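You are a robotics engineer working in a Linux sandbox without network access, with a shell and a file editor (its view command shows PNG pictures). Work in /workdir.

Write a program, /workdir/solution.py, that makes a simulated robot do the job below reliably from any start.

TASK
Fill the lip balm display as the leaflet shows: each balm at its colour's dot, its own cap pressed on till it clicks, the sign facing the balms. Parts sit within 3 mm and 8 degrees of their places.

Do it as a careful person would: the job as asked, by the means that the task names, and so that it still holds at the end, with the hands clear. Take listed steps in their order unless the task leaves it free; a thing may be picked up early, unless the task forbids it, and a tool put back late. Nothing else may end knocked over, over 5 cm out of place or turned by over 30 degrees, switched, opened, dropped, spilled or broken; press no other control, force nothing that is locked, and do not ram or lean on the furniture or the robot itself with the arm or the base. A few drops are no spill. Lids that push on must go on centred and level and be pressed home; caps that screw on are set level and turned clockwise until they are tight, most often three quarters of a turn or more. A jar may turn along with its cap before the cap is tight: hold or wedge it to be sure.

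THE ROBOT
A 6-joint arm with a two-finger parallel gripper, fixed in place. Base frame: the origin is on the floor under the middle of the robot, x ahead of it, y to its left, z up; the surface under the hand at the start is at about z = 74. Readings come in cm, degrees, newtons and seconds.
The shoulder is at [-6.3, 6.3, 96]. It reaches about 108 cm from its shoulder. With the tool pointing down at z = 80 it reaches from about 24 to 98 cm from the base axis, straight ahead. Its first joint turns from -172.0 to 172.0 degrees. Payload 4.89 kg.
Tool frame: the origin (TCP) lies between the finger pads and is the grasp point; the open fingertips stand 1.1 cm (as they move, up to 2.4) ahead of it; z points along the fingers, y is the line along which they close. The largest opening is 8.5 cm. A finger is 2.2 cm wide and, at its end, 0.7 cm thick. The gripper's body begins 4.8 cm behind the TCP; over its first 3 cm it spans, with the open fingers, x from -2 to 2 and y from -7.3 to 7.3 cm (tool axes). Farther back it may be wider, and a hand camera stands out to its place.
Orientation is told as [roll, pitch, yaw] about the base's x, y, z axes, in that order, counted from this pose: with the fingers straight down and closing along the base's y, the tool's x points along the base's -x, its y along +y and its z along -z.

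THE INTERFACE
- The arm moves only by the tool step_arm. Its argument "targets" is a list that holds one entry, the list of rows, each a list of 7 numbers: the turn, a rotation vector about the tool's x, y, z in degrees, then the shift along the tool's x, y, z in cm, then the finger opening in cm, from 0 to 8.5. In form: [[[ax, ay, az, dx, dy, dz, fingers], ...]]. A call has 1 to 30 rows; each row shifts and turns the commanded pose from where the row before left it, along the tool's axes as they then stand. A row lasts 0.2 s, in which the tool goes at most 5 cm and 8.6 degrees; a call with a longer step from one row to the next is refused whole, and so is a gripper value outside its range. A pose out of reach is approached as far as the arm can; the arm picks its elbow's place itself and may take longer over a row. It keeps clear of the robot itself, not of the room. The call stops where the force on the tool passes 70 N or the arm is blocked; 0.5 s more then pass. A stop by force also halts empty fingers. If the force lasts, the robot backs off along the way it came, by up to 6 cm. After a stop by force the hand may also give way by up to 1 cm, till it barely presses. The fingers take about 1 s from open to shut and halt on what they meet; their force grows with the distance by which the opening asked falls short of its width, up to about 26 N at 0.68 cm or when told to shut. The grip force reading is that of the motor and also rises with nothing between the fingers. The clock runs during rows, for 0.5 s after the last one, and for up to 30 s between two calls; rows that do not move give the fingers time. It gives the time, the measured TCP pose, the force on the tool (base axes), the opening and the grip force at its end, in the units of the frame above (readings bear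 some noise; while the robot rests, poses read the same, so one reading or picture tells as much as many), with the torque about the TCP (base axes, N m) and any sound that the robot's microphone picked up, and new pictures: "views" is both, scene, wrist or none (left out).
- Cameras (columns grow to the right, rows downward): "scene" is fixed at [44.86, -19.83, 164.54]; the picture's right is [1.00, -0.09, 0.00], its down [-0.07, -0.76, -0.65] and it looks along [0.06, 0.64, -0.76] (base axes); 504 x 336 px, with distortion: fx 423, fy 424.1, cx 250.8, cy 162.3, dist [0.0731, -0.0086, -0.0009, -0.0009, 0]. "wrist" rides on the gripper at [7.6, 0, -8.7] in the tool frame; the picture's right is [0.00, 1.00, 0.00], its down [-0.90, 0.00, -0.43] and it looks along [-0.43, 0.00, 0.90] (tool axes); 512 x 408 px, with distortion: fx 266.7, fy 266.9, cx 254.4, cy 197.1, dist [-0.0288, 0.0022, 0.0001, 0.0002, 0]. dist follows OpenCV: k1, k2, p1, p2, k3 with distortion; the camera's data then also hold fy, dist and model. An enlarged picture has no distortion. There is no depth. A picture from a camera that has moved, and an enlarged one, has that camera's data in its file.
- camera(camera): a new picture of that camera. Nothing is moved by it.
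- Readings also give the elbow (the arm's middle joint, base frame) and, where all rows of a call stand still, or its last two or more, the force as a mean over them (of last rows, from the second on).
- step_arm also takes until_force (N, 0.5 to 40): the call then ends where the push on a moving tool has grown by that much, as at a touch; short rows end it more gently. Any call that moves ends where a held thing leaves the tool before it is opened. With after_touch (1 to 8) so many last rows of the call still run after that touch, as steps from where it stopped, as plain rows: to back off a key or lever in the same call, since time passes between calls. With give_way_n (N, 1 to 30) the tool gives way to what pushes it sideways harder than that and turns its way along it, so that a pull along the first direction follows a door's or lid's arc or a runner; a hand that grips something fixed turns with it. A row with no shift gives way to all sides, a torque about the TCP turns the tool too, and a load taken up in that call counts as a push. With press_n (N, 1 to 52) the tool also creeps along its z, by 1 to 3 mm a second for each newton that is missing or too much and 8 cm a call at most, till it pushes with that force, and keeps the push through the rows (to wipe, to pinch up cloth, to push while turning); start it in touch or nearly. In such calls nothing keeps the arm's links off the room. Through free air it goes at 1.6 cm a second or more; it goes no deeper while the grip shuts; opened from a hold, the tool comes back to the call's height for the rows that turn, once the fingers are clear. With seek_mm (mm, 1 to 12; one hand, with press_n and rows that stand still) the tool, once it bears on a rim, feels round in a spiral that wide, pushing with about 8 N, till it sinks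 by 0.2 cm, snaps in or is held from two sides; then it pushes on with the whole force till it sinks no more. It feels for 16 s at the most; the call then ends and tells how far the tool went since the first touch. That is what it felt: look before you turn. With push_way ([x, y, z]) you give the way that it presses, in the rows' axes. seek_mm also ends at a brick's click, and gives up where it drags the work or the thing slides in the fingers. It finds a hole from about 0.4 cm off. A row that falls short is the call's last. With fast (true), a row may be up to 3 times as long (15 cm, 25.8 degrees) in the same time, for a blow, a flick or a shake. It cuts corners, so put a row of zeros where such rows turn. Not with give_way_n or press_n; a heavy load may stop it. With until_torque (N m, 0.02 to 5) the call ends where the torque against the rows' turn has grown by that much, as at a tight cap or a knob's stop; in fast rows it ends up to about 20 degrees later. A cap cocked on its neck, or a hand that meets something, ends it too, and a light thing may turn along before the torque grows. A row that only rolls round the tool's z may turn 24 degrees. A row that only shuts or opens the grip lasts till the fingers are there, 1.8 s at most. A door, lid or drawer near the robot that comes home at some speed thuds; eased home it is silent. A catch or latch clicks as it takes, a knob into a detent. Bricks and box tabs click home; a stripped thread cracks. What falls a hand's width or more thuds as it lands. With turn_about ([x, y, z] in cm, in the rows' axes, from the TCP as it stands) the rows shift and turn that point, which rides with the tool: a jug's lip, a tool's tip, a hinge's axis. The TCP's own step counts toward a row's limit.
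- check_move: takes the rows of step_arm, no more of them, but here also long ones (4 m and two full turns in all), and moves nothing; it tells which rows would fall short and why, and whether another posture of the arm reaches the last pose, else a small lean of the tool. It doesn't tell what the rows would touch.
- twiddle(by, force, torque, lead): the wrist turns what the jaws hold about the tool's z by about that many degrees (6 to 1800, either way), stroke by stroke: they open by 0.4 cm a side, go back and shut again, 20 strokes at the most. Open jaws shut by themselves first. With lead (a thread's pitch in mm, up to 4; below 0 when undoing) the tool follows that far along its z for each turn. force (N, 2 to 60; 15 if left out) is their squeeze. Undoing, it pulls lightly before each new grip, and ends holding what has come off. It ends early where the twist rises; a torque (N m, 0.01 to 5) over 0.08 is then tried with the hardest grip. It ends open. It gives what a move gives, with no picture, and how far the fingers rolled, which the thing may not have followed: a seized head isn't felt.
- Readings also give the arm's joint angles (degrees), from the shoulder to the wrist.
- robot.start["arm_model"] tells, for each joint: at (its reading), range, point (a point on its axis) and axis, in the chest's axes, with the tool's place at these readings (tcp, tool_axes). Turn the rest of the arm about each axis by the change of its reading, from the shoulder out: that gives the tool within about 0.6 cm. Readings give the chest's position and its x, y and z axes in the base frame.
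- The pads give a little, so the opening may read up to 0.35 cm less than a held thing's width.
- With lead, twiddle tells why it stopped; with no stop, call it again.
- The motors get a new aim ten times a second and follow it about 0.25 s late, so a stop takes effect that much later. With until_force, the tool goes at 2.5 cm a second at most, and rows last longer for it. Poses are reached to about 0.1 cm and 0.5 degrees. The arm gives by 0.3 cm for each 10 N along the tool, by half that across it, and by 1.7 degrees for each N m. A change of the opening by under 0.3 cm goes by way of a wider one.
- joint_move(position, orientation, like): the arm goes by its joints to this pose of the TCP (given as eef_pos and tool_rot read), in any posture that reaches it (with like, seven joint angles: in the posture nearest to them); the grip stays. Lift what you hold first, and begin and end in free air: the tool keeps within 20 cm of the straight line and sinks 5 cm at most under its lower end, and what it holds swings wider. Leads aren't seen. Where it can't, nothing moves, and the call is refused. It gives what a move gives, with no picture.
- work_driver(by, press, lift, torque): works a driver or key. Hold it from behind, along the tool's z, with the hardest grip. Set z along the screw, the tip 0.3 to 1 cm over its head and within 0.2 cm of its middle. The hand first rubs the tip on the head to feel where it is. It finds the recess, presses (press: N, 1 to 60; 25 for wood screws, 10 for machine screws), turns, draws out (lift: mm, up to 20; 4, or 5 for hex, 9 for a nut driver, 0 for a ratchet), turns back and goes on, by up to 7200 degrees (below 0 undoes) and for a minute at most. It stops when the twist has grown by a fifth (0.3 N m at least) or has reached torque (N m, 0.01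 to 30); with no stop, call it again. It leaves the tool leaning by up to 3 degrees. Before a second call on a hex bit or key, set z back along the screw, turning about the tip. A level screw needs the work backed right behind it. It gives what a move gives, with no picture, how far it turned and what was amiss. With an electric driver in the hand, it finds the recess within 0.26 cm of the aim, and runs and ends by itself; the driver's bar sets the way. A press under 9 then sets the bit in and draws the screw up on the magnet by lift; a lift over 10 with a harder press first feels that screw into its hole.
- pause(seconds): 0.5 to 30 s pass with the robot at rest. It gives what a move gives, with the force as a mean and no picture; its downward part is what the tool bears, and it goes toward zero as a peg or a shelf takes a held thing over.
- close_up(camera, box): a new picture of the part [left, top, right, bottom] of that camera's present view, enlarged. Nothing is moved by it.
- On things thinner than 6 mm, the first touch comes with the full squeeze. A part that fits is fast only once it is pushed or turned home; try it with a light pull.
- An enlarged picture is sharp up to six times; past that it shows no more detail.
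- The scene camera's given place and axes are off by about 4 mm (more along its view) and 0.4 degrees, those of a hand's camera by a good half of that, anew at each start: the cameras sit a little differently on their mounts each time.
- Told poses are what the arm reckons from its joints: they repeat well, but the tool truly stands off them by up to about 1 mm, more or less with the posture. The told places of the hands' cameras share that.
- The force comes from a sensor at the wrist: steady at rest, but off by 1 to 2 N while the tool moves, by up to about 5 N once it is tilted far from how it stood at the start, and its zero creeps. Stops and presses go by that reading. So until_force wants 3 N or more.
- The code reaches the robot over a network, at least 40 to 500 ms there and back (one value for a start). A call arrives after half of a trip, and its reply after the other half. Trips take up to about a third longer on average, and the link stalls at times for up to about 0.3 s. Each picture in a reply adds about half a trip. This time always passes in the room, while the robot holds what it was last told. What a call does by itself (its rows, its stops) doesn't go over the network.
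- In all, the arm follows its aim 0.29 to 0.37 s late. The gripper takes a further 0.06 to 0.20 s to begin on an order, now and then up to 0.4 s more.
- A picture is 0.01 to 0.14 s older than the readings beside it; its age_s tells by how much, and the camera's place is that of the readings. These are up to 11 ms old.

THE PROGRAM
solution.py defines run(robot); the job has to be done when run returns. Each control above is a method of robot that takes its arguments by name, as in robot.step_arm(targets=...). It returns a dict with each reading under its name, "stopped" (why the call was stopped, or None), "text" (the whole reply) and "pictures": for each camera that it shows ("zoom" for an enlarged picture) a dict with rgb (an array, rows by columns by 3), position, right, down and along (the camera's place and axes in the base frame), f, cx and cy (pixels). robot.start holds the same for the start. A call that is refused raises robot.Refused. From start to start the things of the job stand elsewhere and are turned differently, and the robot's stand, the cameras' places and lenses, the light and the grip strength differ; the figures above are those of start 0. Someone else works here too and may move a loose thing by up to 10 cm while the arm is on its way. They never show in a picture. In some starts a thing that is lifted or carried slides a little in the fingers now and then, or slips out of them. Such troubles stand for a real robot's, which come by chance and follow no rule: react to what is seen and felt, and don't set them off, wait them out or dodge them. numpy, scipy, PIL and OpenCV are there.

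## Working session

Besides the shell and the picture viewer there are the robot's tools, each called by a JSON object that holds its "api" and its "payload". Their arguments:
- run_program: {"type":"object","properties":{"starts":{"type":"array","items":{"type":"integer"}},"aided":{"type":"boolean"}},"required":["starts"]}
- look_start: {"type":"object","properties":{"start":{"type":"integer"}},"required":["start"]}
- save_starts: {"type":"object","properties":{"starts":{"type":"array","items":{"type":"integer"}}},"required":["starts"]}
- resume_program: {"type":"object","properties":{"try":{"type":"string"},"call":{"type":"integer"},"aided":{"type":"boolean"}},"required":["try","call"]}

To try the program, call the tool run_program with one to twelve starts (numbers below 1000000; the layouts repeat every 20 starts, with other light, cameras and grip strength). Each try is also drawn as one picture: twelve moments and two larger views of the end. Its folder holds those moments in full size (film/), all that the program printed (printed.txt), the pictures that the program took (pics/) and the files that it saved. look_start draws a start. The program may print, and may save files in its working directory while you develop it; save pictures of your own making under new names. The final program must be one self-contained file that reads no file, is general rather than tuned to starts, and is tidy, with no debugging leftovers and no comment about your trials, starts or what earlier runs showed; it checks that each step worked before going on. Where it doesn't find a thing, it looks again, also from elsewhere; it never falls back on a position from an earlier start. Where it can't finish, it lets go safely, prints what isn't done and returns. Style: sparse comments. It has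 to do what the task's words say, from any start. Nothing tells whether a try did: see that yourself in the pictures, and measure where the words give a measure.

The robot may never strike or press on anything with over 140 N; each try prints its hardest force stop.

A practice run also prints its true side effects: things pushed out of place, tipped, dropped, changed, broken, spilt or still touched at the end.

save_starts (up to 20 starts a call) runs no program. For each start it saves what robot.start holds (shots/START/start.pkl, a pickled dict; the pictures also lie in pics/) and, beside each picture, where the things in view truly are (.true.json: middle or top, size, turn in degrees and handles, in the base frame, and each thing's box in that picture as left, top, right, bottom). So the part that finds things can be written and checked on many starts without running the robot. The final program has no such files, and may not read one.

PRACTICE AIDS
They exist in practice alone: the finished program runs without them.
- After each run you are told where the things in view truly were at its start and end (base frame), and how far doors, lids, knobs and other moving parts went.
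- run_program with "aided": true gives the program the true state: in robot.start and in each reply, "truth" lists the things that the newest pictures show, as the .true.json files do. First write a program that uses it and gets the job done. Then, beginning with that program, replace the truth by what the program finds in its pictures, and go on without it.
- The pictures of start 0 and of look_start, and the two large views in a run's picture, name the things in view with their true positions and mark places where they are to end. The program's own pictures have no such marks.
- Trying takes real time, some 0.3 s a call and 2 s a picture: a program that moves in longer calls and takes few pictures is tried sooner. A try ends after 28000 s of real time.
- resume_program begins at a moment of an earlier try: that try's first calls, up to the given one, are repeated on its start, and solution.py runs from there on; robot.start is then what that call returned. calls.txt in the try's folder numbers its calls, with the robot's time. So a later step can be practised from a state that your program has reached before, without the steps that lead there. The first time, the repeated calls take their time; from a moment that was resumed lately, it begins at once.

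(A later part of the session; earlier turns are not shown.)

```bash
cd /workdir; ls; ls dev; wc -l dev/p*.py solution.py dev/final_v1.txt; cat dev/build.sh dev/final.sh; ls runs | tail -30
```

```text
dev
pics
runs
shots
solution.py
start0
build.sh
cal.pkl
col0.py
collect.py
drops.py
final.sh
final_v1.txt
g0.py
inject.py
lib0.py
load.py
mat0.py
n.sh
p1_geometry.py
p2_vision.py
p3_arm.py
p4_world.py
p5_find.py
p6_plan.py
p7_eyes.py
p8_job.py
rec.py
s1.py
show.py
slides.py
snap.py
stops.py
t1.py
t10.py
t11.py
t12.py
t13.py
t14.py
t15.py
t16.py
t17.py
t18.py
t2.py
t20.py
t21.py
t22.py
t23.py
t24.py
t25.py
t3.py
t4.py
t5.py
t6.py
t7.py
t8.py
t9.py
t_kin.py
t_mat.py
t_mat2.py
tile.py
unused.py
x_look.py
   256 dev/p1_geometry.py
   253 dev/p2_vision.py
   131 dev/p3_arm.py
   195 dev/p4_world.py
   281 dev/p5_find.py
   246 dev/p6_plan.py
   341 dev/p7_eyes.py
   317 dev/p8_job.py
  1995 solution.py
  1825 dev/final_v1.txt
  5840 total
cd /workdir && cat dev/p[1-9]_*.py dev/rec.py > solution.py && python3 -m pyflakes solution.py 2>/dev/null; python3 -c "import ast;ast.parse(open('/workdir/solution.py').read())"
cd /workdir && cat dev/p[1-9]_*.py | grep -v -E "^\s*note\(" > solution.py && python3 -c "import ast;ast.parse(open('/workdir/solution.py').read())"; python3 dev/unused.py; grep -n "note(" solution.py; awk 'length>120{print FNR": "length}' solution.py; wc solution.py
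014_start46
014_start48
014_start49
014_start51
014_start53
014_start55
015_start60
015_start61
015_start62
015_start63
015_start66
015_start67
015_start68
015_start70
015_start72
015_start73
015_start74
015_start79
016_start64
016_start65
016_start69
016_start71
016_start75
016_start76
016_start77
016_start78
016_start80
016_start81
016_start82
016_start86
```

```bash
cd /workdir; cat dev/p1_geometry.py dev/p2_vision.py
```

```text
"""Fills the lip balm display: balms into the block, caps onto the balms, then the sign."""
from collections import Counter, namedtuple
from functools import lru_cache
from itertools import combinations, islice, product

import cv2
import numpy as np
from scipy.optimize import least_squares
from scipy.spatial.transform import Rotation

# Lengths are in cm, angles in degrees, forces in N.
COLOURS = ('red', 'orange', 'yellow', 'green', 'blue', 'purple')
# Middle hue, half width in hue, least saturation.
PAINTS = {'red': (2, 12, .52), 'orange': (25, 10, .64), 'yellow': (46, 10, .58),
          'green': (122, 34, .32), 'blue': (220, 20, .34), 'purple': (290, 38, .27)}
DESK_TINT = np.array([1.08, 1., .89])
# Round parts as (from, to, radius, is it coloured), from the foot up.
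PROFILES = {'balm': ((.04, .7, .79, False), (.7, 4.94, .8, True), (4.94, 6.33, .655, False)),
            'cap': ((.03, 1.97, .85, True),)}
LENGTH = {'balm': 6.4, 'cap': 2.}
RADIUS = {'balm': .8, 'cap': .85}
NECK_FOOT = 4.92
PAINTED = {'balm': (.7, 4.94), 'cap': (.03, 1.97)}
# The block's frame lies in the middle of its top, with x from the red dot to the purple one.
HOLE_X = dict(zip(COLOURS, (-10., -6., -2., 2., 6., 10.)))
HOLE_Y, HOLE_RADIUS, DOT_Y, DOT_RADIUS = -.8, .865, -2.9, .55
SLOT_Y, SLOT_HALF, SOCKET_DEPTH, BLOCK_HEIGHT = 2.9, (9.06, .255), 1.8, 3.
MAT_HALF, MAT_HEIGHT = (40., 9.), .6
DESK_X, DESK_Y = (-60., 60.), (-35.5, 19.)
SIGN_HALF, SIGN_MIDDLE = np.array([9., .2, 5.]), np.array([0, 0, 5.])
STRIPE = {colour: [(2.7 * i - 6.75, -.2, z) for z in (4.85, 5.05, 5.25)] for i, colour in enumerate(COLOURS)}
SIGN = ('sign', None)
ROUND_PARTS = list(product(('balm', 'cap'), COLOURS))
PARTS = ROUND_PARTS + [SIGN]
TABLE_GUESS = 74.

X, Y, Z = np.eye(3)
TOOL_DOWN = np.diag([-1., 1., -1.])
Solid = namedtuple('Solid', 'pose half is_round paint')


class Trouble(Exception):
    """A step did not work; it may be tried again."""


# ---------------------------------------------------------------- geometry

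def norm(v):
    return np.linalg.norm(v, axis=-1)


def unit(v):
    v = np.asarray(v, float)
    return v / np.maximum(norm(v), 1e-12)[..., None]


def wrap(degrees):
    return (degrees + 180) % 360 - 180


def heading(v):
    return np.degrees(np.arctan2(v[1], v[0]))


def angle(a, b):
    return np.degrees(np.arccos(np.clip(unit(a) @ unit(b), -1, 1)))


def turn(axis, degrees):
    return cv2.Rodrigues(unit(axis) * np.radians(degrees))[0]


def swing(a, b):
    """The least turn that takes direction a to direction b."""
    return turn(np.cross(a, b), angle(a, b))


def pose(origin=(0, 0, 0), axes=None):
    T = np.eye(4)
    T[:3, 3] = origin
    if axes is not None:
        T[:3, :3] = axes
    return T


def inverse(T):
    return pose(-T[:3, :3].T @ T[:3, 3], T[:3, :3].T)


def apply(T, points):
    return np.asarray(points, float) @ T[:3, :3].T + T[:3, 3]


def shifted(T, by):
    return pose(T[:3, 3] + by, T[:3, :3])


def about(point, axes):
    return pose(point, axes) @ pose(-np.asarray(point, float))


def twist(values):
    return pose(values[:3], cv2.Rodrigues(np.asarray(values[3:], float))[0])


def along(origin, axis):
    """A frame with this z and a level y."""
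    z = unit(axis)
    y = unit(np.cross(Z, z)) if abs(z[2]) < .99999 else Y
    return pose(origin, np.column_stack([np.cross(y, z), y, z]))


def tool_axes(yaw, tilt=0., roll=0.):
    """Fingers down, swung by tilt toward the heading yaw; the camera is on the side away from that heading."""
    return turn(Z, yaw) @ turn(Y, -tilt) @ turn(X, roll) @ TOOL_DOWN


def tool_angles(T):
    roll, pitch, yaw = Rotation.from_matrix(T[:3, :3] @ TOOL_DOWN).as_euler('xyz', degrees=True)
    return np.array([yaw, -pitch, roll])


def box(xs, ys, zs, paint=None):
    ends = np.array([xs, ys, zs], float)
    return Solid(pose(ends.mean(1)), abs(ends[:, 1] - ends[:, 0]) / 2, False, paint)


def cylinder(x, y, low, high, radius, paint=None):
    return Solid(pose((x, y, (low + high) / 2)), np.array([radius, radius, (high - low) / 2]), True, paint)


def placed(T, solids):
    return [s._replace(pose=T @ s.pose) for s in solids]


def distance(solid, points):
    q = abs((points - solid.pose[:3, 3]) @ solid.pose[:3, :3])
    if solid.is_round:
        q = np.stack([np.hypot(q[..., 0], q[..., 1]), q[..., 2]], -1) - solid.half[1:]
    else:
        q = q - solid.half
    return norm(np.maximum(q, 0)) + np.minimum(q.max(-1), 0)


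def ray_depth(solid, origin, rays):
    o = (origin - solid.pose[:3, 3]) @ solid.pose[:3, :3]
    d = rays @ solid.pose[:3, :3] + 1e-12
    a, b = (-solid.half - o) / d, (solid.half - o) / d
    near, far = np.minimum(a, b).max(-1), np.maximum(a, b).min(-1)
    if solid.is_round:
        dd, od = (d[..., :2] ** 2).sum(-1), d[..., :2] @ o[:2]
        square = od ** 2 - dd * (o[:2] @ o[:2] - solid.half[0] ** 2)
        root = np.sqrt(np.maximum(square, 0))
        near = np.maximum(near, (-od - root) / dd)
        far = np.where(square > 0, np.minimum(far, (-od + root) / dd), -np.inf)
    return np.where((near <= far) & (near > 0), near, np.inf)


def first_hit(solids, origin, rays):
    """For each ray, the index of the first solid met (-1 for none) and its distance."""
    if not solids:
        return np.full(rays.shape[:-1], -1), np.full(rays.shape[:-1], np.inf)
    depths = np.array([ray_depth(s, origin, rays) for s in solids])
    nearest = depths.min(0)
    return np.where(np.isfinite(nearest), depths.argmin(0), -1), nearest


# ---------------------------------------------------------------- shapes

def part_solids(kind, colour):
    if kind == 'sign':
        return [Solid(pose(SIGN_MIDDLE), SIGN_HALF, False, 'print')]
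    return [cylinder(0, 0, low, high, r, colour if painted else None) for low, high, r, painted in PROFILES[kind]]


def block_marks():
    skin = (-.002, .002)
    dots = [cylinder(x, DOT_Y, *skin, DOT_RADIUS, colour) for colour, x in HOLE_X.items()]
    holes = [cylinder(x, HOLE_Y, *skin, HOLE_RADIUS, 'dark') for x in HOLE_X.values()]
    dx, dy = SLOT_HALF
    return dots + holes + [box((-dx, dx), (SLOT_Y - dy, SLOT_Y + dy), skin, 'dark')]


SIGN_FACE = box((-9, 9), (-.2, -.198), (0, 10), 'print')
SIGN_TOP = box((-9, 9), (-.2, .2), (9.998, 10.002), 'rim')
BLOCK_BODY = box((-12.5, 12.5), (-4, 4), (-BLOCK_HEIGHT, 0))
# The fixed things, in the mat's frame: x along the desk, y toward the wall, z from the desk's top.
DESK = box((-150, 150), (DESK_Y[0], 60), (-6, 0))
MAT = box((-MAT_HALF[0], MAT_HALF[0]), (-MAT_HALF[1], MAT_HALF[1]), (-1, MAT_HEIGHT))
RACKS = [box((-37.5, -15), (y - 1.5, y + 1.5), (0, 2.)) for y in (-3, 2.5)]
HOLDERS = [box((x - .6, x + .6), (2.9, 5.1), (0, 3.7)) for x in (20., 33.)]
SIGN_HOME = pose((26.5, 4., MAT_HEIGHT))
LEAFLET = placed(pose((0, 9.6, 0), turn(X, -14)), [box((-27, 24), (0, 6), (0, 31.5), 'print')])
WALLS = [box((-150, 150), (DESK_Y[1], 60), (-80, 150)), box((59, 150), (-80, 60), (-80, 150)),
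         box((54, 150), (-80, 60), (16, 26)), box((0, 150), (-2, 60), (53, 80))]


def tip_ahead(width):
    return -3.3 + np.sqrt(5.7 ** 2 - max(width / 2 - .55, 0) ** 2)


def hand_solids(width):
    half, tip = width / 2, tip_ahead(width)
    solids = [box((-1.9, 1.9), (-4.2, 4.2), (-10, -4.8))]
    for side in (-1, 1):
        for x, ys, zs in ((1.1, (half, half + .72), (tip - 3.75, tip)),
                          (.8, (half + .7, half + 1.35), (tip - 4.2, tip - .55)),
                          (1.6, (half, half + 3.1), (tip - 6, tip - 3.75)),
                          (1.9, (.4, min(half + 4.3, 7.3)), (-5.6, tip - 5.2)),
                          (1.9, (.4, max(half + 3.1, 6.6)), (-9.6, -5.5))):
            solids.append(box((-x, x), side * np.array(ys), zs))
    return solids


def ball_grid(xs, ys, zs, radius):
    return np.array([(x, y, z, radius) for x, y, z in product(xs, ys, zs)])


@lru_cache(None)
def hand_balls(width):
    """Balls (x, y, z, radius) that fill the hand; those away from the fingers include a margin."""
    half, tip = width / 2, tip_ahead(width)
    finger = [ball_grid((-1.1, -.55, 0, .55, 1.1), (half, half + .72), (tip,), 0),
              ball_grid((-.75, -.25, .25, .75), (half + .36,), tip - np.arange(.36, 3.8, .5), .37),
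              ball_grid((-.42, .42), (half + 1,), tip - np.arange(.95, 4.2, .6), .42),
              ball_grid((-.7, .7), half + np.array([1, 1.7, 2.4]), (tip - 4.8,), 1.1)]
    knuckle, elbow = np.array([half + 2.3, tip - 4.9]), np.array([5.4 + .07 * width, -6.9 - .2 * width])
    for y, z in np.linspace(knuckle, elbow, 5)[1:]:
        finger.append(ball_grid((-.6, .6), (y, .6 * y, .25 * y), (z,), 1.6))
    finger = np.vstack(finger)
    return np.vstack([finger, finger * (1, -1, 1, 1),
                      ball_grid((0,), (0,), np.arange(-12.5, -24, -2.5), 4.6),
                      ball_grid((-1.9, 1.9), (-1.9, 1.9), (-10.5,), 1.8),
                      ball_grid((-4.2,), (-.8, .8), (-9.2, -11.3), 1.9),
                      [(8.1, 0, -10.1, 2.8), (5.3, 0, -11.6, 1.6)]])


def part_balls(kind):
    if kind == 'sign':
        return ball_grid(np.linspace(-8.8, 8.8, 19), (0,), np.linspace(.2, 9.8, 9), .25)
    r = RADIUS[kind]
    return ball_grid((0,), (0,), np.linspace(r, LENGTH[kind] - r, 7), r)


def moved_balls(T, balls):
    return np.column_stack([apply(T, balls[:, :3]), balls[:, 3]])


def clearance(balls, solids):
    middle = balls[:, :3].mean(0)
    spread = (norm(balls[:, :3] - middle) + balls[:, 3]).max()
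    gap = 9.
    for s in solids:
        if norm(s.pose[:3, 3] - middle) - norm(s.half) - spread < gap:
            gap = min(gap, (distance(s, balls[:, :3]) - balls[:, 3]).min())
    return gap


# ---------------------------------------------------------------- pictures

Blob = namedtuple('Blob', 'colour middle outline area cut')
Fit = namedtuple('Fit', 'pose share count')
BEARINGS = np.array([(np.cos(a), np.sin(a)) for a in np.arange(24) * np.pi / 12])


class View:
    """A picture, its camera, and the solids that stood in the way."""

    def __init__(self, picture, blockers=()):
        self.rgb = picture['rgb']
        self.told = pose(picture['position'], np.column_stack([picture[k] for k in ('right', 'down', 'along')]))
        self.focal = np.array([picture['f'], picture.get('fy', picture['f'])])
        self.centre = np.array([picture['cx'], picture['cy']])
        self.dist = np.array(picture.get('dist', np.zeros(5)), float)
        self.size = np.array(self.rgb.shape[1::-1])
        self.blockers = list(blockers)
        self.pose, self.gains, self.maps = self.told, 1., {}

    def corrected(self, mount_error, gains):
        self.pose, self.gains, self.maps = self.told @ mount_error, gains, {}
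        return self

    @property
    def eye(self):
        return self.pose[:3, 3]

    def distortion(self, xy):
        k1, k2, p1, p2, _ = self.dist
        x, y = xy[..., 0], xy[..., 1]
        rr = np.minimum(x * x + y * y, 3)
        radial = k1 * rr + k2 * rr * rr
        return np.stack([x * radial + 2 * p1 * x * y + p2 * (rr + 2 * x * x),
                         y * radial + p1 * (rr + 2 * y * y) + 2 * p2 * x * y], -1)

    def project(self, points):
        q = (np.asarray(points, float) - self.eye) @ self.pose[:3, :3]
        xy = q[..., :2] / np.maximum(q[..., 2:], 1e-3)
        return self.centre + self.focal * (xy + self.distortion(xy) if self.dist.any() else xy)

    def rays(self, pixels):
        xy = seen = (np.asarray(pixels, float) - self.centre) / self.focal
        for _ in range(4 if self.dist.any() else 0):
            xy = seen - self.distortion(xy)
        return unit(np.concatenate([xy, np.ones_like(xy[..., :1])], -1) @ self.pose[:3, :3].T)

    def at_height(self, pixel, z):
        ray = self.rays(pixel)
        return self.eye + ray * (z - self.eye[2]) / min(ray[2], -1e-3)

    def scale(self, point):
        """Pixels for each cm at this point."""
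        return self.focal[0] / max((point - self.eye) @ self.pose[:3, 2], 1.)

    def inside(self, pixels, border=0.):
        return ((pixels >= border) & (pixels <= self.size - 1 - border)).all(-1)

    def shows(self, points, solids=(), border=4.):
        offsets = np.asarray(points, float) - self.eye
        _, depth = first_hit(self.blockers + list(solids), self.eye, unit(offsets))
        return self.inside(self.project(points), border) & (depth > norm(offsets) - .05)

    def map(self, name):
        """The smoothed picture ('rgb'), its darkness, its greenness, or how well it matches a paint."""
        if name not in self.maps:
            if name == 'rgb':
                made = cv2.GaussianBlur(np.float32(self.rgb * self.gains / 255), (0, 0), .7)
            elif name == 'hsv':
                made = cv2.cvtColor(self.map('rgb'), cv2.COLOR_RGB2HSV)
            elif name == 'dark':
                made = -np.log(self.map('rgb').mean(-1) + .02)
            elif name == 'greenness':
                made = np.log((self.map('rgb')[..., 1] + .05) / (self.map('rgb')[..., 0] + .05))
            else:
                hue, width, least = PAINTS[name]
                h, s, v = cv2.split(self.map('hsv'))
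                made = (np.clip((width - abs(wrap(h - hue))) / 6 + .5, 0, 1) * np.clip((s - least) / .2 + .5, 0, 1)
                        * np.clip((s * v - .03) / .04, 0, 1))
            self.maps[name] = made.astype(np.float32)
        return self.maps[name]

    def sample(self, name, pixels):
        pixels = np.asarray(pixels, np.float32)
        grid = pixels.reshape(len(pixels), -1, 2)
        values = cv2.remap(self.map(name), grid, None, cv2.INTER_LINEAR, borderMode=cv2.BORDER_REPLICATE)
        return values.reshape(pixels.shape[:-1] + values.shape[2:])

    def blobs(self, colour, scale):
        """Patches of a paint; pieces that lettering splits are joined."""
        mask = (self.map(colour) > .5).astype(np.uint8)
        speck, join = 1 + 2 * int(.04 * scale), 3 + 2 * int(.12 * scale)
        mask = cv2.morphologyEx(mask, cv2.MORPH_OPEN, np.ones((speck, speck), np.uint8))
        mask = cv2.morphologyEx(mask, cv2.MORPH_CLOSE, cv2.getStructuringElement(cv2.MORPH_ELLIPSE, (join, join)))
        found = []
        for outline in cv2.findContours(mask, cv2.RETR_EXTERNAL, cv2.CHAIN_APPROX_NONE)[0]:
            hull = cv2.convexHull(outline)
            moments = cv2.moments(hull)
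            if moments['m00'] < max(5, .1 * scale ** 2):
                continue
            hull = hull[:, 0].astype(float)
            middle = np.array([moments['m10'], moments['m01']]) / moments['m00']
            around = hull + 3 * unit(hull - middle)
            hidden = first_hit(self.blockers, self.eye, self.rays(around))[0] >= 0
            cut = hidden.any() or not self.inside(around).all()
            found.append(Blob(colour, middle, (hull @ BEARINGS.T).max(0) + .5, moments['m00'], cut))
        return found


# ---------------------------------------------------------------- fitting shapes to edges

def edge_points(solid, eye):
    """Points on the rims and flanks of a solid, and the edges' directions there."""
    a, _, c = solid.half
    points, ways = [], []
    if solid.is_round:
        t = np.arange(32) * np.pi / 16
        for z in (-c, c) if c > .01 else (c,):
            points.append(np.column_stack([a * np.cos(t), a * np.sin(t), np.full(32, z)]))
            ways.append(np.column_stack([-np.sin(t), np.cos(t), np.zeros(32)]))
        e = apply(inverse(solid.pose), eye)
        if c > .01 and norm(e[:2]) > a:
            n = int(12 * c) + 2
            for side in (-1, 1):
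                t = np.arctan2(e[1], e[0]) + side * np.arccos(a / norm(e[:2]))
                points.append(np.column_stack([np.full(n, a * np.cos(t)), np.full(n, a * np.sin(t)),
                                               np.linspace(.08 - c, c - .08, n)]))
                ways.append(np.tile(Z, (n, 1)))
    else:
        for k in range(3):
            n = int(np.clip(5 * solid.half[k], 4, 30)) if solid.half[k] > .01 else 0
            for i, j in product((-1, 1), (-1, 1) if c > .01 or k == 1 else (1,)):
                line = np.column_stack([np.linspace(-1, 1, n + 2)[1:-1], np.full(n, i), np.full(n, j)])
                points.append(np.roll(line, k, 1) * solid.half)
                ways.append(np.tile(np.eye(3)[k], (n, 1)))
    return apply(solid.pose, np.vstack(points)), np.vstack(ways) @ solid.pose[:3, :3].T


def visible_edges(view, solids, others):
    """Yields, for each paint, the points where it ends in the picture, with their outward normals."""
    others = view.blockers + list(others)
    paints = np.array([s.paint or '' for s in solids] + [''])
    for paint in sorted(set(paints) - {''}):
        made = [edge_points(s, view.eye) for s in solids if s.paint == paint or not s.paint]
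        points, ways = np.vstack([m[0] for m in made]), np.vstack([m[1] for m in made])
        pixels = view.project(points)
        keep = view.inside(pixels, 6)
        points, pixels, ways = points[keep], pixels[keep], ways[keep]
        if not len(points):
            continue
        normals = unit(view.project(points + .01 * ways) - pixels)[:, ::-1] * (1, -1)
        scale = view.scale(points.mean(0))
        steps = np.array([-.1, -.006, .006, .1])[:, None, None] * scale * normals
        rays = view.rays(pixels + steps)
        met = paints[first_hit(solids, view.eye, rays)[0]] == paint
        clear = (first_hit(others, view.eye, rays[[0, 3]])[1] > norm(points - view.eye) + .1).all(0)
        keep = clear & (met[1] != met[2]) & (met[0] == met[1]) & (met[2] == met[3])
        if keep.any():
            yield paint, points[keep], (normals * np.where(met[1], 1, -1)[:, None])[keep]


def edge_offsets(view, paint, points, normals, reach):
    """How far along each normal (pixels) the picture's edge lies, and whether there is one."""
    scale = view.scale(points.mean(0))
    span, gap = int(max(3, reach * scale)), int(np.clip(.05 * scale, 2, 4))
    steps = np.arange(-span - gap, span + gap + 1.)
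    lines = view.project(points)[:, None] + steps[:, None] * normals[:, None]
    slope = norm(np.gradient(view.sample('rgb', lines), axis=1))[:, gap:-gap]
    if paint in ('print', 'rim'):
        drop = np.clip(slope / .03, 0, 1)
    else:
        match = view.sample(paint, lines)
        drop = np.clip(match[:, :-2 * gap] - match[:, 2 * gap:], 0, 1)
    steps = steps[gap:-gap]
    strength = np.sqrt(slope) * np.minimum(drop, .6) * np.exp(-.7 * (steps / span) ** 2)
    peaks = (slope[:, 1:-1] >= slope[:, :-2]) & (slope[:, 1:-1] >= slope[:, 2:])
    best = 1 + (strength[:, 1:-1] * peaks).argmax(1)
    rows = np.arange(len(points))
    before, top, after = (slope[rows, best + k] for k in (-1, 0, 1))
    fine = np.clip(.5 * (before - after) / np.minimum(before - 2 * top + after, -1e-9), -.5, .5)
    return steps[best] + fine, peaks[rows, best - 1] & (drop[rows, best] > .2) & (top > .008)


def fit_edges(views, solids, start, spread, others=(), reaches=(.4, .25, .15, .1, .1), prior=None):
    """Moves the solids from start until their edges meet the pictures' edges.

    spread is how far the pose may be from the prior: three shifts and three turns in its own frame.
    A seventh unknown takes up how much blur swells the shapes.
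    """
    prior = start if prior is None else prior
    stiffness = np.diag(1 / np.r_[spread[:3], np.radians(spread[3:]), .015] ** 2)
    T = start
    for reach in reaches:
        rows, misses, total = [], [], 0
        for view in views:
            for paint, points, normals in visible_edges(view, placed(T, solids), others):
                offsets, good = edge_offsets(view, paint, points, normals, reach)
                total += len(points)
                points, normals, offsets = points[good], normals[good], offsets[good]
                if not len(points):
                    continue
                own, pixels = apply(inverse(T), points), view.project(points)
                scale = view.scale(points.mean(0))
                slopes = [((view.project(apply(T @ twist(1e-4 * k), own)) - pixels) * normals).sum(1)
                          for k in np.eye(6)]
                noise = max(.02, .6 / scale)
                rows.append(np.column_stack([np.transpose(slopes) / (1e-4 * scale), np.ones(len(own))]) / noise)
                misses.append(offsets / (scale * noise))
        if not rows:
            return Fit(T, 0., total)
        rows, misses = np.vstack(rows), np.concatenate(misses)
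        drift = inverse(prior) @ T
        drift = np.r_[drift[:3, 3], cv2.Rodrigues(drift[:3, :3])[0].ravel(), 0]
        step = np.zeros(7)
        for width in np.geomspace(max(1.2, 20 * reach), max(1.2, 6 * reach), 6):
            weights = .25 / (1 + ((misses - rows @ step) / width) ** 2) ** 2
            step = np.linalg.solve(rows.T * weights @ rows + stiffness, rows.T * weights @ misses - stiffness @ drift)
        T, misses = T @ twist(step[:6]), misses - rows @ step
    return Fit(T, (abs(misses) < 1.6).sum() / total, total)


def fit_mat(views, centre, yaw, search, yaw_search):
    """The place and yaw of the rectangle that is greener and darker than its surround, and how clearly so."""
    cell, half = .25, 55 + search
    axis = np.arange(-half, half, cell)
    ground = np.stack(np.broadcast_arrays(centre[0] + axis[:, None], centre[1] + axis, centre[2]), -1)
    a, b = MAT_HALF
    edge = np.array([(x, s * b, 0, s) for x in np.linspace(3 - a, a - 3, 26) for s in (-1, 1)]
                    + [(s * a, y, s, 0) for y in np.linspace(2 - b, b - 2, 9) for s in (-1, 1)])
    plans = []
    for view in views:
        looks = np.stack([view.sample(name, view.project(ground)) for name in ('greenness', 'dark')], -1)
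        plans.append(np.where(view.shows(ground)[..., None], looks, np.nan))
    best, step, yaw_step, score = np.array([0., 0., yaw]), min(2., search / 3), min(4., yaw_search / 3), 0.
    while step > .05:
        shifts = np.arange(-search, search + 1e-6, step)
        shifts = best[:2] + np.stack(np.meshgrid(shifts, shifts), -1).reshape(-1, 1, 2)
        tries = []
        for trial in best[2] + np.arange(-yaw_search, yaw_search + 1e-6, yaw_step):
            spin, gap, scores = turn(Z, trial)[:2, :2].T, max(.5, 1.3 * step), np.zeros(len(shifts))
            inner, outer = (np.clip(np.rint((shifts + (edge[:, :2] + s * gap * edge[:, 2:]) @ spin + half) / cell),
                                    0, len(axis) - 1).astype(int) for s in (-1, 1))
            for plan in plans:
                greener, darker = (plan[inner[..., 0], inner[..., 1]] - plan[outer[..., 0], outer[..., 1]]).T
                clear = np.clip(np.minimum(greener / .08, darker / .2), -.3, 1) * (greener < .25) * (darker < 1.1)
                scores = scores + np.nansum(clear, 0) / len(edge)
            tries.append((scores.max(), *shifts[scores.argmax(), 0], trial))
        score, *best = max(tries)
        best = np.array(best)
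        search, yaw_search, step, yaw_step = 1.5 * step, 1.5 * yaw_step, step / 2, yaw_step / 2
    return centre[:2] + best[:2], best[2], score
```

```bash
cd /workdir; cat dev/p3_arm.py dev/p4_world.py
```

```text
# ---------------------------------------------------------------- the arm

# How far the arm yields to each newton.
GIVE = .035


class Kinematics:
    """The elbow-up, wrist-down posture of the arm, with sizes from the robot's own model."""

    def __init__(self, start):
        model = start['arm_model']
        points = np.array(model['point']) + start['chest position']
        side = unit(model['axis'][1])
        flat = points - np.outer(points @ side, side)
        self.base, self.side_step = points[0], (points[6] - points[0]) @ side
        self.upper, self.fore = norm(flat[3] - flat[1]), norm(flat[4] - flat[3])
        axis = unit(model['axis'][5])
        self.wrist_step = abs((points[6] - points[5]) @ axis)
        wrist = points[5] + axis * ((points[6] - points[5]) @ axis)
        self.hand = norm(np.array(model['tcp']) + start['chest position'] - wrist)

    def solve(self, T):
        """The last joint's angle, balls that fill the arm and the first joint's angle; None out of reach."""
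        wrist = T[:3, 3] - self.hand * T[:3, 2]
        offset = wrist - self.base
        if norm(offset[:2]) < 27:
            return None
        slew = np.arctan2(offset[1], offset[0]) - np.arcsin(self.side_step / norm(offset[:2]))
        out, side = np.array([np.cos(slew), np.sin(slew), 0]), np.array([-np.sin(slew), np.cos(slew), 0])
        link = unit(np.cross(T[:3, 2], side))
        bend = wrist - self.wrist_step * link
        end = bend - (self.side_step - .7) * side
        reach = np.array([(end - self.base) @ out, end[2] - self.base[2]])
        span = norm(reach)
        if not 22 < span < self.upper + self.fore - 1. or abs(T[:3, 2] @ side) > .9:
            return None
        lift = np.arctan2(reach[1], reach[0]) + np.arccos(
            (self.upper ** 2 + span ** 2 - self.fore ** 2) / (2 * self.upper * span))
        elbow = self.base + self.upper * (np.cos(lift) * out + np.sin(lift) * Z)
        roll = np.degrees(np.arctan2(link @ T[:3, 1], -link @ T[:3, 0]))
        fold = wrap(np.degrees(np.arctan2(-(end - elbow)[2], (end - elbow) @ out) + np.arctan2(link[2], link @ out)))
        if abs(roll) > 168 or fold > 125:
            return None
        middles = np.vstack([wrist, bend, (bend + end) / 2, np.linspace(end, elbow, 6)])
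        return roll, np.column_stack([middles, np.full(len(middles), 7.)]), np.degrees(slew)


class Arm:
    """Moves the hand along straight lines and keeps track of the commanded pose."""

    def __init__(self, robot):
        self.robot, self.reading = robot, robot.start
        self.kinematics = Kinematics(robot.start)
        self.aim, self.opening = self.pose, 8.5
        self.sounds = []

    @property
    def pose(self):
        roll, pitch, yaw = self.reading['tool_rot']
        return pose(self.reading['eef_pos'], tool_axes(yaw, -pitch, roll))

    @property
    def width(self):
        return self.reading['width']

    @property
    def force(self):
        return np.array(self.reading.get('mean force', self.reading['force']))

    def angles(self, T):
        """Yaw, tilt and roll, with the yaw on the turn that the last joint can reach."""
        angles, solved = tool_angles(T), self.kinematics.solve(T)
        near = heading(T[:3, 3]) - 12 if solved is None else solved[2] - solved[0]
        angles[0] = near + wrap(angles[0] - near)
        return angles

    def between(self, start, goal, shares):
        first, last = self.angles(start), self.angles(goal)
        if np.allclose(start[:3, :3], goal[:3, :3], atol=1e-6):
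            last = first
        return [pose(start[:3, 3] + s * (goal[:3, 3] - start[:3, 3]), tool_axes(*(first + s * (last - first))))
                for s in shares]

    def steps_needed(self, start, goal, stride, degrees):
        same = np.allclose(start[:3, :3], goal[:3, :3], atol=1e-6)
        turned = 0 if same else norm(self.angles(goal) - self.angles(start))
        return max(1, int(np.ceil(max(norm(goal[:3, 3] - start[:3, 3]) / stride, turned / degrees))))

    def send(self, rows, **options):
        self.reading = self.robot.step_arm(targets=[[[float(v) for v in row] for row in rows]], **options)
        if self.reading.get('heard'):
            self.sounds.append(str(self.reading['heard']))
        stopped = self.reading['stopped']
        if stopped and 'until_force' in options:
            self.take_bearings()
        elif stopped or norm((self.pose - self.aim)[:3, 3]) > .8:
            self.aim = self.pose
        return stopped

    def take_bearings(self, offset=0.):
        """Sets the commanded position by the measured one."""
        self.aim = pose(self.pose[:3, 3] + offset, self.aim[:3, :3])

    def line(self, goal, stride=4., **options):
        """Goes straight to goal, gently at both ends; returns why it stopped short, or None."""
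        count = self.steps_needed(self.aim, goal, stride, 1.8 * stride if stride > 1 else 3.)
        paces = np.ones(count) if count < 3 or stride < 1 else np.r_[.3, .7, np.ones(count - 1), .7, .3]
        poses = [self.aim] + self.between(self.aim, goal, np.cumsum(paces) / paces.sum())
        for first in range(0, len(paces), 29):
            chain = poses[first:first + 30]
            steps = [inverse(a) @ b for a, b in zip(chain, chain[1:])]
            rows = [[*Rotation.from_matrix(s[:3, :3]).as_rotvec(degrees=True).round(5), *s[:3, 3], self.opening]
                    for s in steps]
            self.aim = chain[-1]
            stopped = self.send(rows + [[0, 0, 0, 0, 0, 0, self.opening]], **options)
            if stopped:
                return stopped
        return None

    def seek(self, way, force):
        """Feels round for an opening while pressing along way."""
        stopped = self.send([[0, 0, 0, 0, 0, 0, self.opening]] * 3, press_n=force, seek_mm=4,
                            push_way=[float(v) for v in way @ self.aim[:3, :3]])
        self.take_bearings(0 if stopped else GIVE * force * way)

    def grip(self, opening):
        if opening != self.opening:
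            self.opening = opening
            self.send([[0, 0, 0, 0, 0, 0, opening]])


# ---------------------------------------------------------------- the desk and moving about it

PULLS = (0, 6, 13, 22, 32)


class Desk:
    """What is known of the desk: the mat's and the block's poses, and where each part is."""

    def __init__(self):
        self.mat = self.block = None
        self.loose = {}
        self.fitted = {}

    @property
    def height(self):
        return self.mat[2, 3]

    def on_mat(self, x, y, z=0.):
        return apply(self.mat, (x, y, z))

    def parts(self):
        return list(self.loose) + list(self.fitted)

    def part_pose(self, part):
        return self.block @ self.fitted[part] if part in self.fitted else self.loose[part]

    def has_home(self, part):
        return self.block is not None and (part[0] != 'cap' or ('balm', part[1]) in self.fitted)

    def home(self, part):
        """Where the part belongs, in the block's frame; a cap follows the lean of its balm."""
        kind, colour = part
        if kind == 'cap':
            return self.fitted.get(('balm', colour), self.home(('balm', colour))) @ pose(NECK_FOOT * Z)
        return pose((0, SLOT_Y, -SOCKET_DEPTH) if kind == 'sign' else (HOLE_X[colour], HOLE_Y, -SOCKET_DEPTH))

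    def is_home(self, part, T):
        offset = inverse(self.block @ self.home(part)) @ T
        return (norm(offset[:2, 3]) < (.7 if part[0] == 'cap' else .35) and abs(offset[2, 3]) < .35
                and angle(offset[:3, 2], Z) < 10 and (part != SIGN or offset[1, 1] > 0))

    def supports(self):
        block = [] if self.block is None else placed(self.block, [BLOCK_BODY])
        return placed(self.mat, [DESK, MAT] + RACKS) + block

    def part_solids(self, skip=()):
        return [s for p in self.parts() if p not in skip for s in placed(self.part_pose(p), part_solids(*p))]

    def solids(self, skip=()):
        return self.supports() + placed(self.mat, HOLDERS + LEAFLET + WALLS) + self.part_solids(skip)


class Hand:
    """Plans and makes moves that keep the hand, its load and the arm clear of the desk's things."""

    def __init__(self, robot, desk):
        self.robot, self.desk, self.arm = robot, desk, Arm(robot)
        self.mount_error, self.gains = np.eye(4), np.ones(3)
        self.lens = View(robot.start['pictures']['wrist'])
        self.mount = inverse(self.arm.pose) @ self.lens.told
        self.load = None

    @property
    def holding(self):
        return self.load[0] if self.load else None

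    def span(self):
        return round(max(self.arm.width, self.arm.opening), 1)

    def gap(self, T, solids, width=None, load=None):
        solved = self.arm.kinematics.solve(T)
        if solved is None:
            return -9.
        gap = min(clearance(moved_balls(T, hand_balls(width or self.span())), solids), clearance(solved[1], solids))
        if load and gap > 0:
            gap = min(gap, clearance(moved_balls(T @ load[1], part_balls(load[0][0])), solids))
        return gap

    def is_free(self, corners, solids, need, load=None):
        load = load or self.load
        if any(self.gap(T, solids, load=load) < need for T in corners):
            return False
        for start, goal in zip(corners, corners[1:]):
            count = self.arm.steps_needed(start, goal, 1.5, 6.)
            shares = sorted(np.arange(1, count) / count, key=lambda s: round(s * count) % 4)
            if any(self.gap(T, solids, load=load) < need for T in self.arm.between(start, goal, shares)):
                return False
        return True

    def lowest(self, T):
        balls = moved_balls(T, hand_balls(self.span()))
        if self.load:
            balls = np.vstack([balls, moved_balls(T @ self.load[1], part_balls(self.load[0][0]))])
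        return (balls[:, 2] - balls[:, 3]).min()

    def over(self, T, height):
        """T raised till all that the hand carries is this high over the desk."""
        return shifted(T, max(0, self.desk.height + height - self.lowest(T)) * Z)

    def route(self, goal):
        """Corners of a free way to goal: straight if that is short, else up, across and down."""
        ends, solids = (self.arm.aim, goal), self.desk.solids()
        gaps = [self.gap(T, solids, load=self.load) for T in ends]
        needs, way = [min(1.5, gap - .1) for gap in gaps], norm((goal - ends[0])[:2, 3])
        if gaps[1] < 0:
            return None
        if way < 6 and self.arm.steps_needed(*ends, 99, 45) < 2 and self.is_free(ends, solids, min(needs)):
            return [goal]

        @lru_cache(None)
        def climb(end, height, pull):
            """Corners from one end up to this height, drawn out from under the shelves by pull."""
            T = ends[end]
            for share, first in product((0, 1), (0, min(height, 8.5))) if pull else [(0, 0)]:
                front = self.desk.on_mat(share * apply(inverse(self.desk.mat), T[:3, 3])[0], -20) - T[:3, 3]
                top = shifted(self.over(T, height), unit(front * (1, 1, 0)) * min(pull, norm(front[:2])))
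                corners = [T, self.over(T, first), top]
                if self.is_free(corners, solids, needs[end]):
                    return corners
            return None

        # Loads travel low, so that they do not fall far.
        heights = (3.5, 6.5, 9, 12, 16, 22) if self.load else (9, 12, 16, 22)
        ways = {(h, h, a, b) for h, a, b in product(heights, PULLS, PULLS)}
        ways |= {(g, h, 0, 0) for g, h in product(heights[:4], repeat=2) if self.load}
        for first, last, *pulls in sorted(ways, key=lambda w: ((w[0] + w[1]) / 2 + w[2] + w[3], w)):
            up = climb(0, first, pulls[0])
            down = up and climb(1, last, pulls[1])
            if down and self.is_free([up[-1], down[-1]], solids, 1.5):
                return up[1:] + down[::-1]
        return None

    def travel(self, goal, route=None):
        route = route or self.route(goal)
        if route is None:
            raise Trouble('no free way for the hand')
        for corner in route:
            step = (corner - self.arm.aim)[:3, 3]
            sinking = self.load and step[2] < 0 and np.allclose(corner[:3, :3], self.arm.aim[:3, :3])
            if np.allclose(corner, self.arm.aim, atol=1e-4):
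                continue
            if sinking and np.allclose(corner, goal) and norm(step) < 9:
                self.move(corner, .5, until_force=6)
            else:
                self.move(corner, 3.4 if self.load else 4.4)
        if norm((self.arm.pose - self.arm.aim)[:3, 3]) > .2:
            self.arm.take_bearings()

    def move(self, goal, stride=2., **options):
        stopped = self.arm.line(goal, stride, **options)
        if stopped:
            raise Trouble(stopped.split(';')[0])

    def rise(self, height):
        self.move(shifted(self.arm.aim, height * Z), 1.5)

    def travel_to_first(self, goals):
        for goal in goals:
            route = self.route(goal)
            if route:
                self.travel(goal, route)
                return goal
        return None

    def view_poses(self, target, spot, choices, skip=()):
        """Those (yaw, tilt) choices that put target at spot in the tool's frame, with a free sight of it."""
        solids, screens = self.desk.solids(), self.desk.solids(skip)
        for yaw, tilt in choices:
            axes = tool_axes(yaw, tilt)
            T = pose(target - axes @ spot, axes)
            sight = target - (T @ self.mount)[:3, 3]
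            depth = first_hit(screens, target - sight, unit(sight)[None])[1][0]
            if depth > norm(sight) - .7 and self.gap(T, solids, load=self.load) > 1:
                yield T

    def snap(self, points=None, margin=1., with_load=True):
        """A wrist picture, enlarged about these points if any are given."""
        if points is None:
            reply, name = self.robot.camera(camera='wrist'), 'wrist'
        else:
            self.lens.pose = self.arm.pose @ self.mount @ self.mount_error
            points = np.reshape(points, (-1, 3))
            pixels, size = self.lens.project(points), self.lens.size
            low, high = pixels.min(0), pixels.max(0)
            share = ((high - low + 2 * margin * self.lens.scale(points.mean(0))) / size).max()
            extent = np.clip(share, 1 / 6, 1) * size
            corner = np.clip((low + high - extent) / 2, 0, size - extent)
            frame = [int(v) for v in np.r_[corner, corner + extent]]
            reply, name = self.robot.close_up(camera='wrist', box=frame), 'zoom'
        blockers = hand_solids(self.arm.width)
        if self.load and with_load:
            blockers += placed(self.load[1], part_solids(*self.holding))
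        return View(reply['pictures'][name], placed(self.arm.pose, blockers)).corrected(self.mount_error, self.gains)
```

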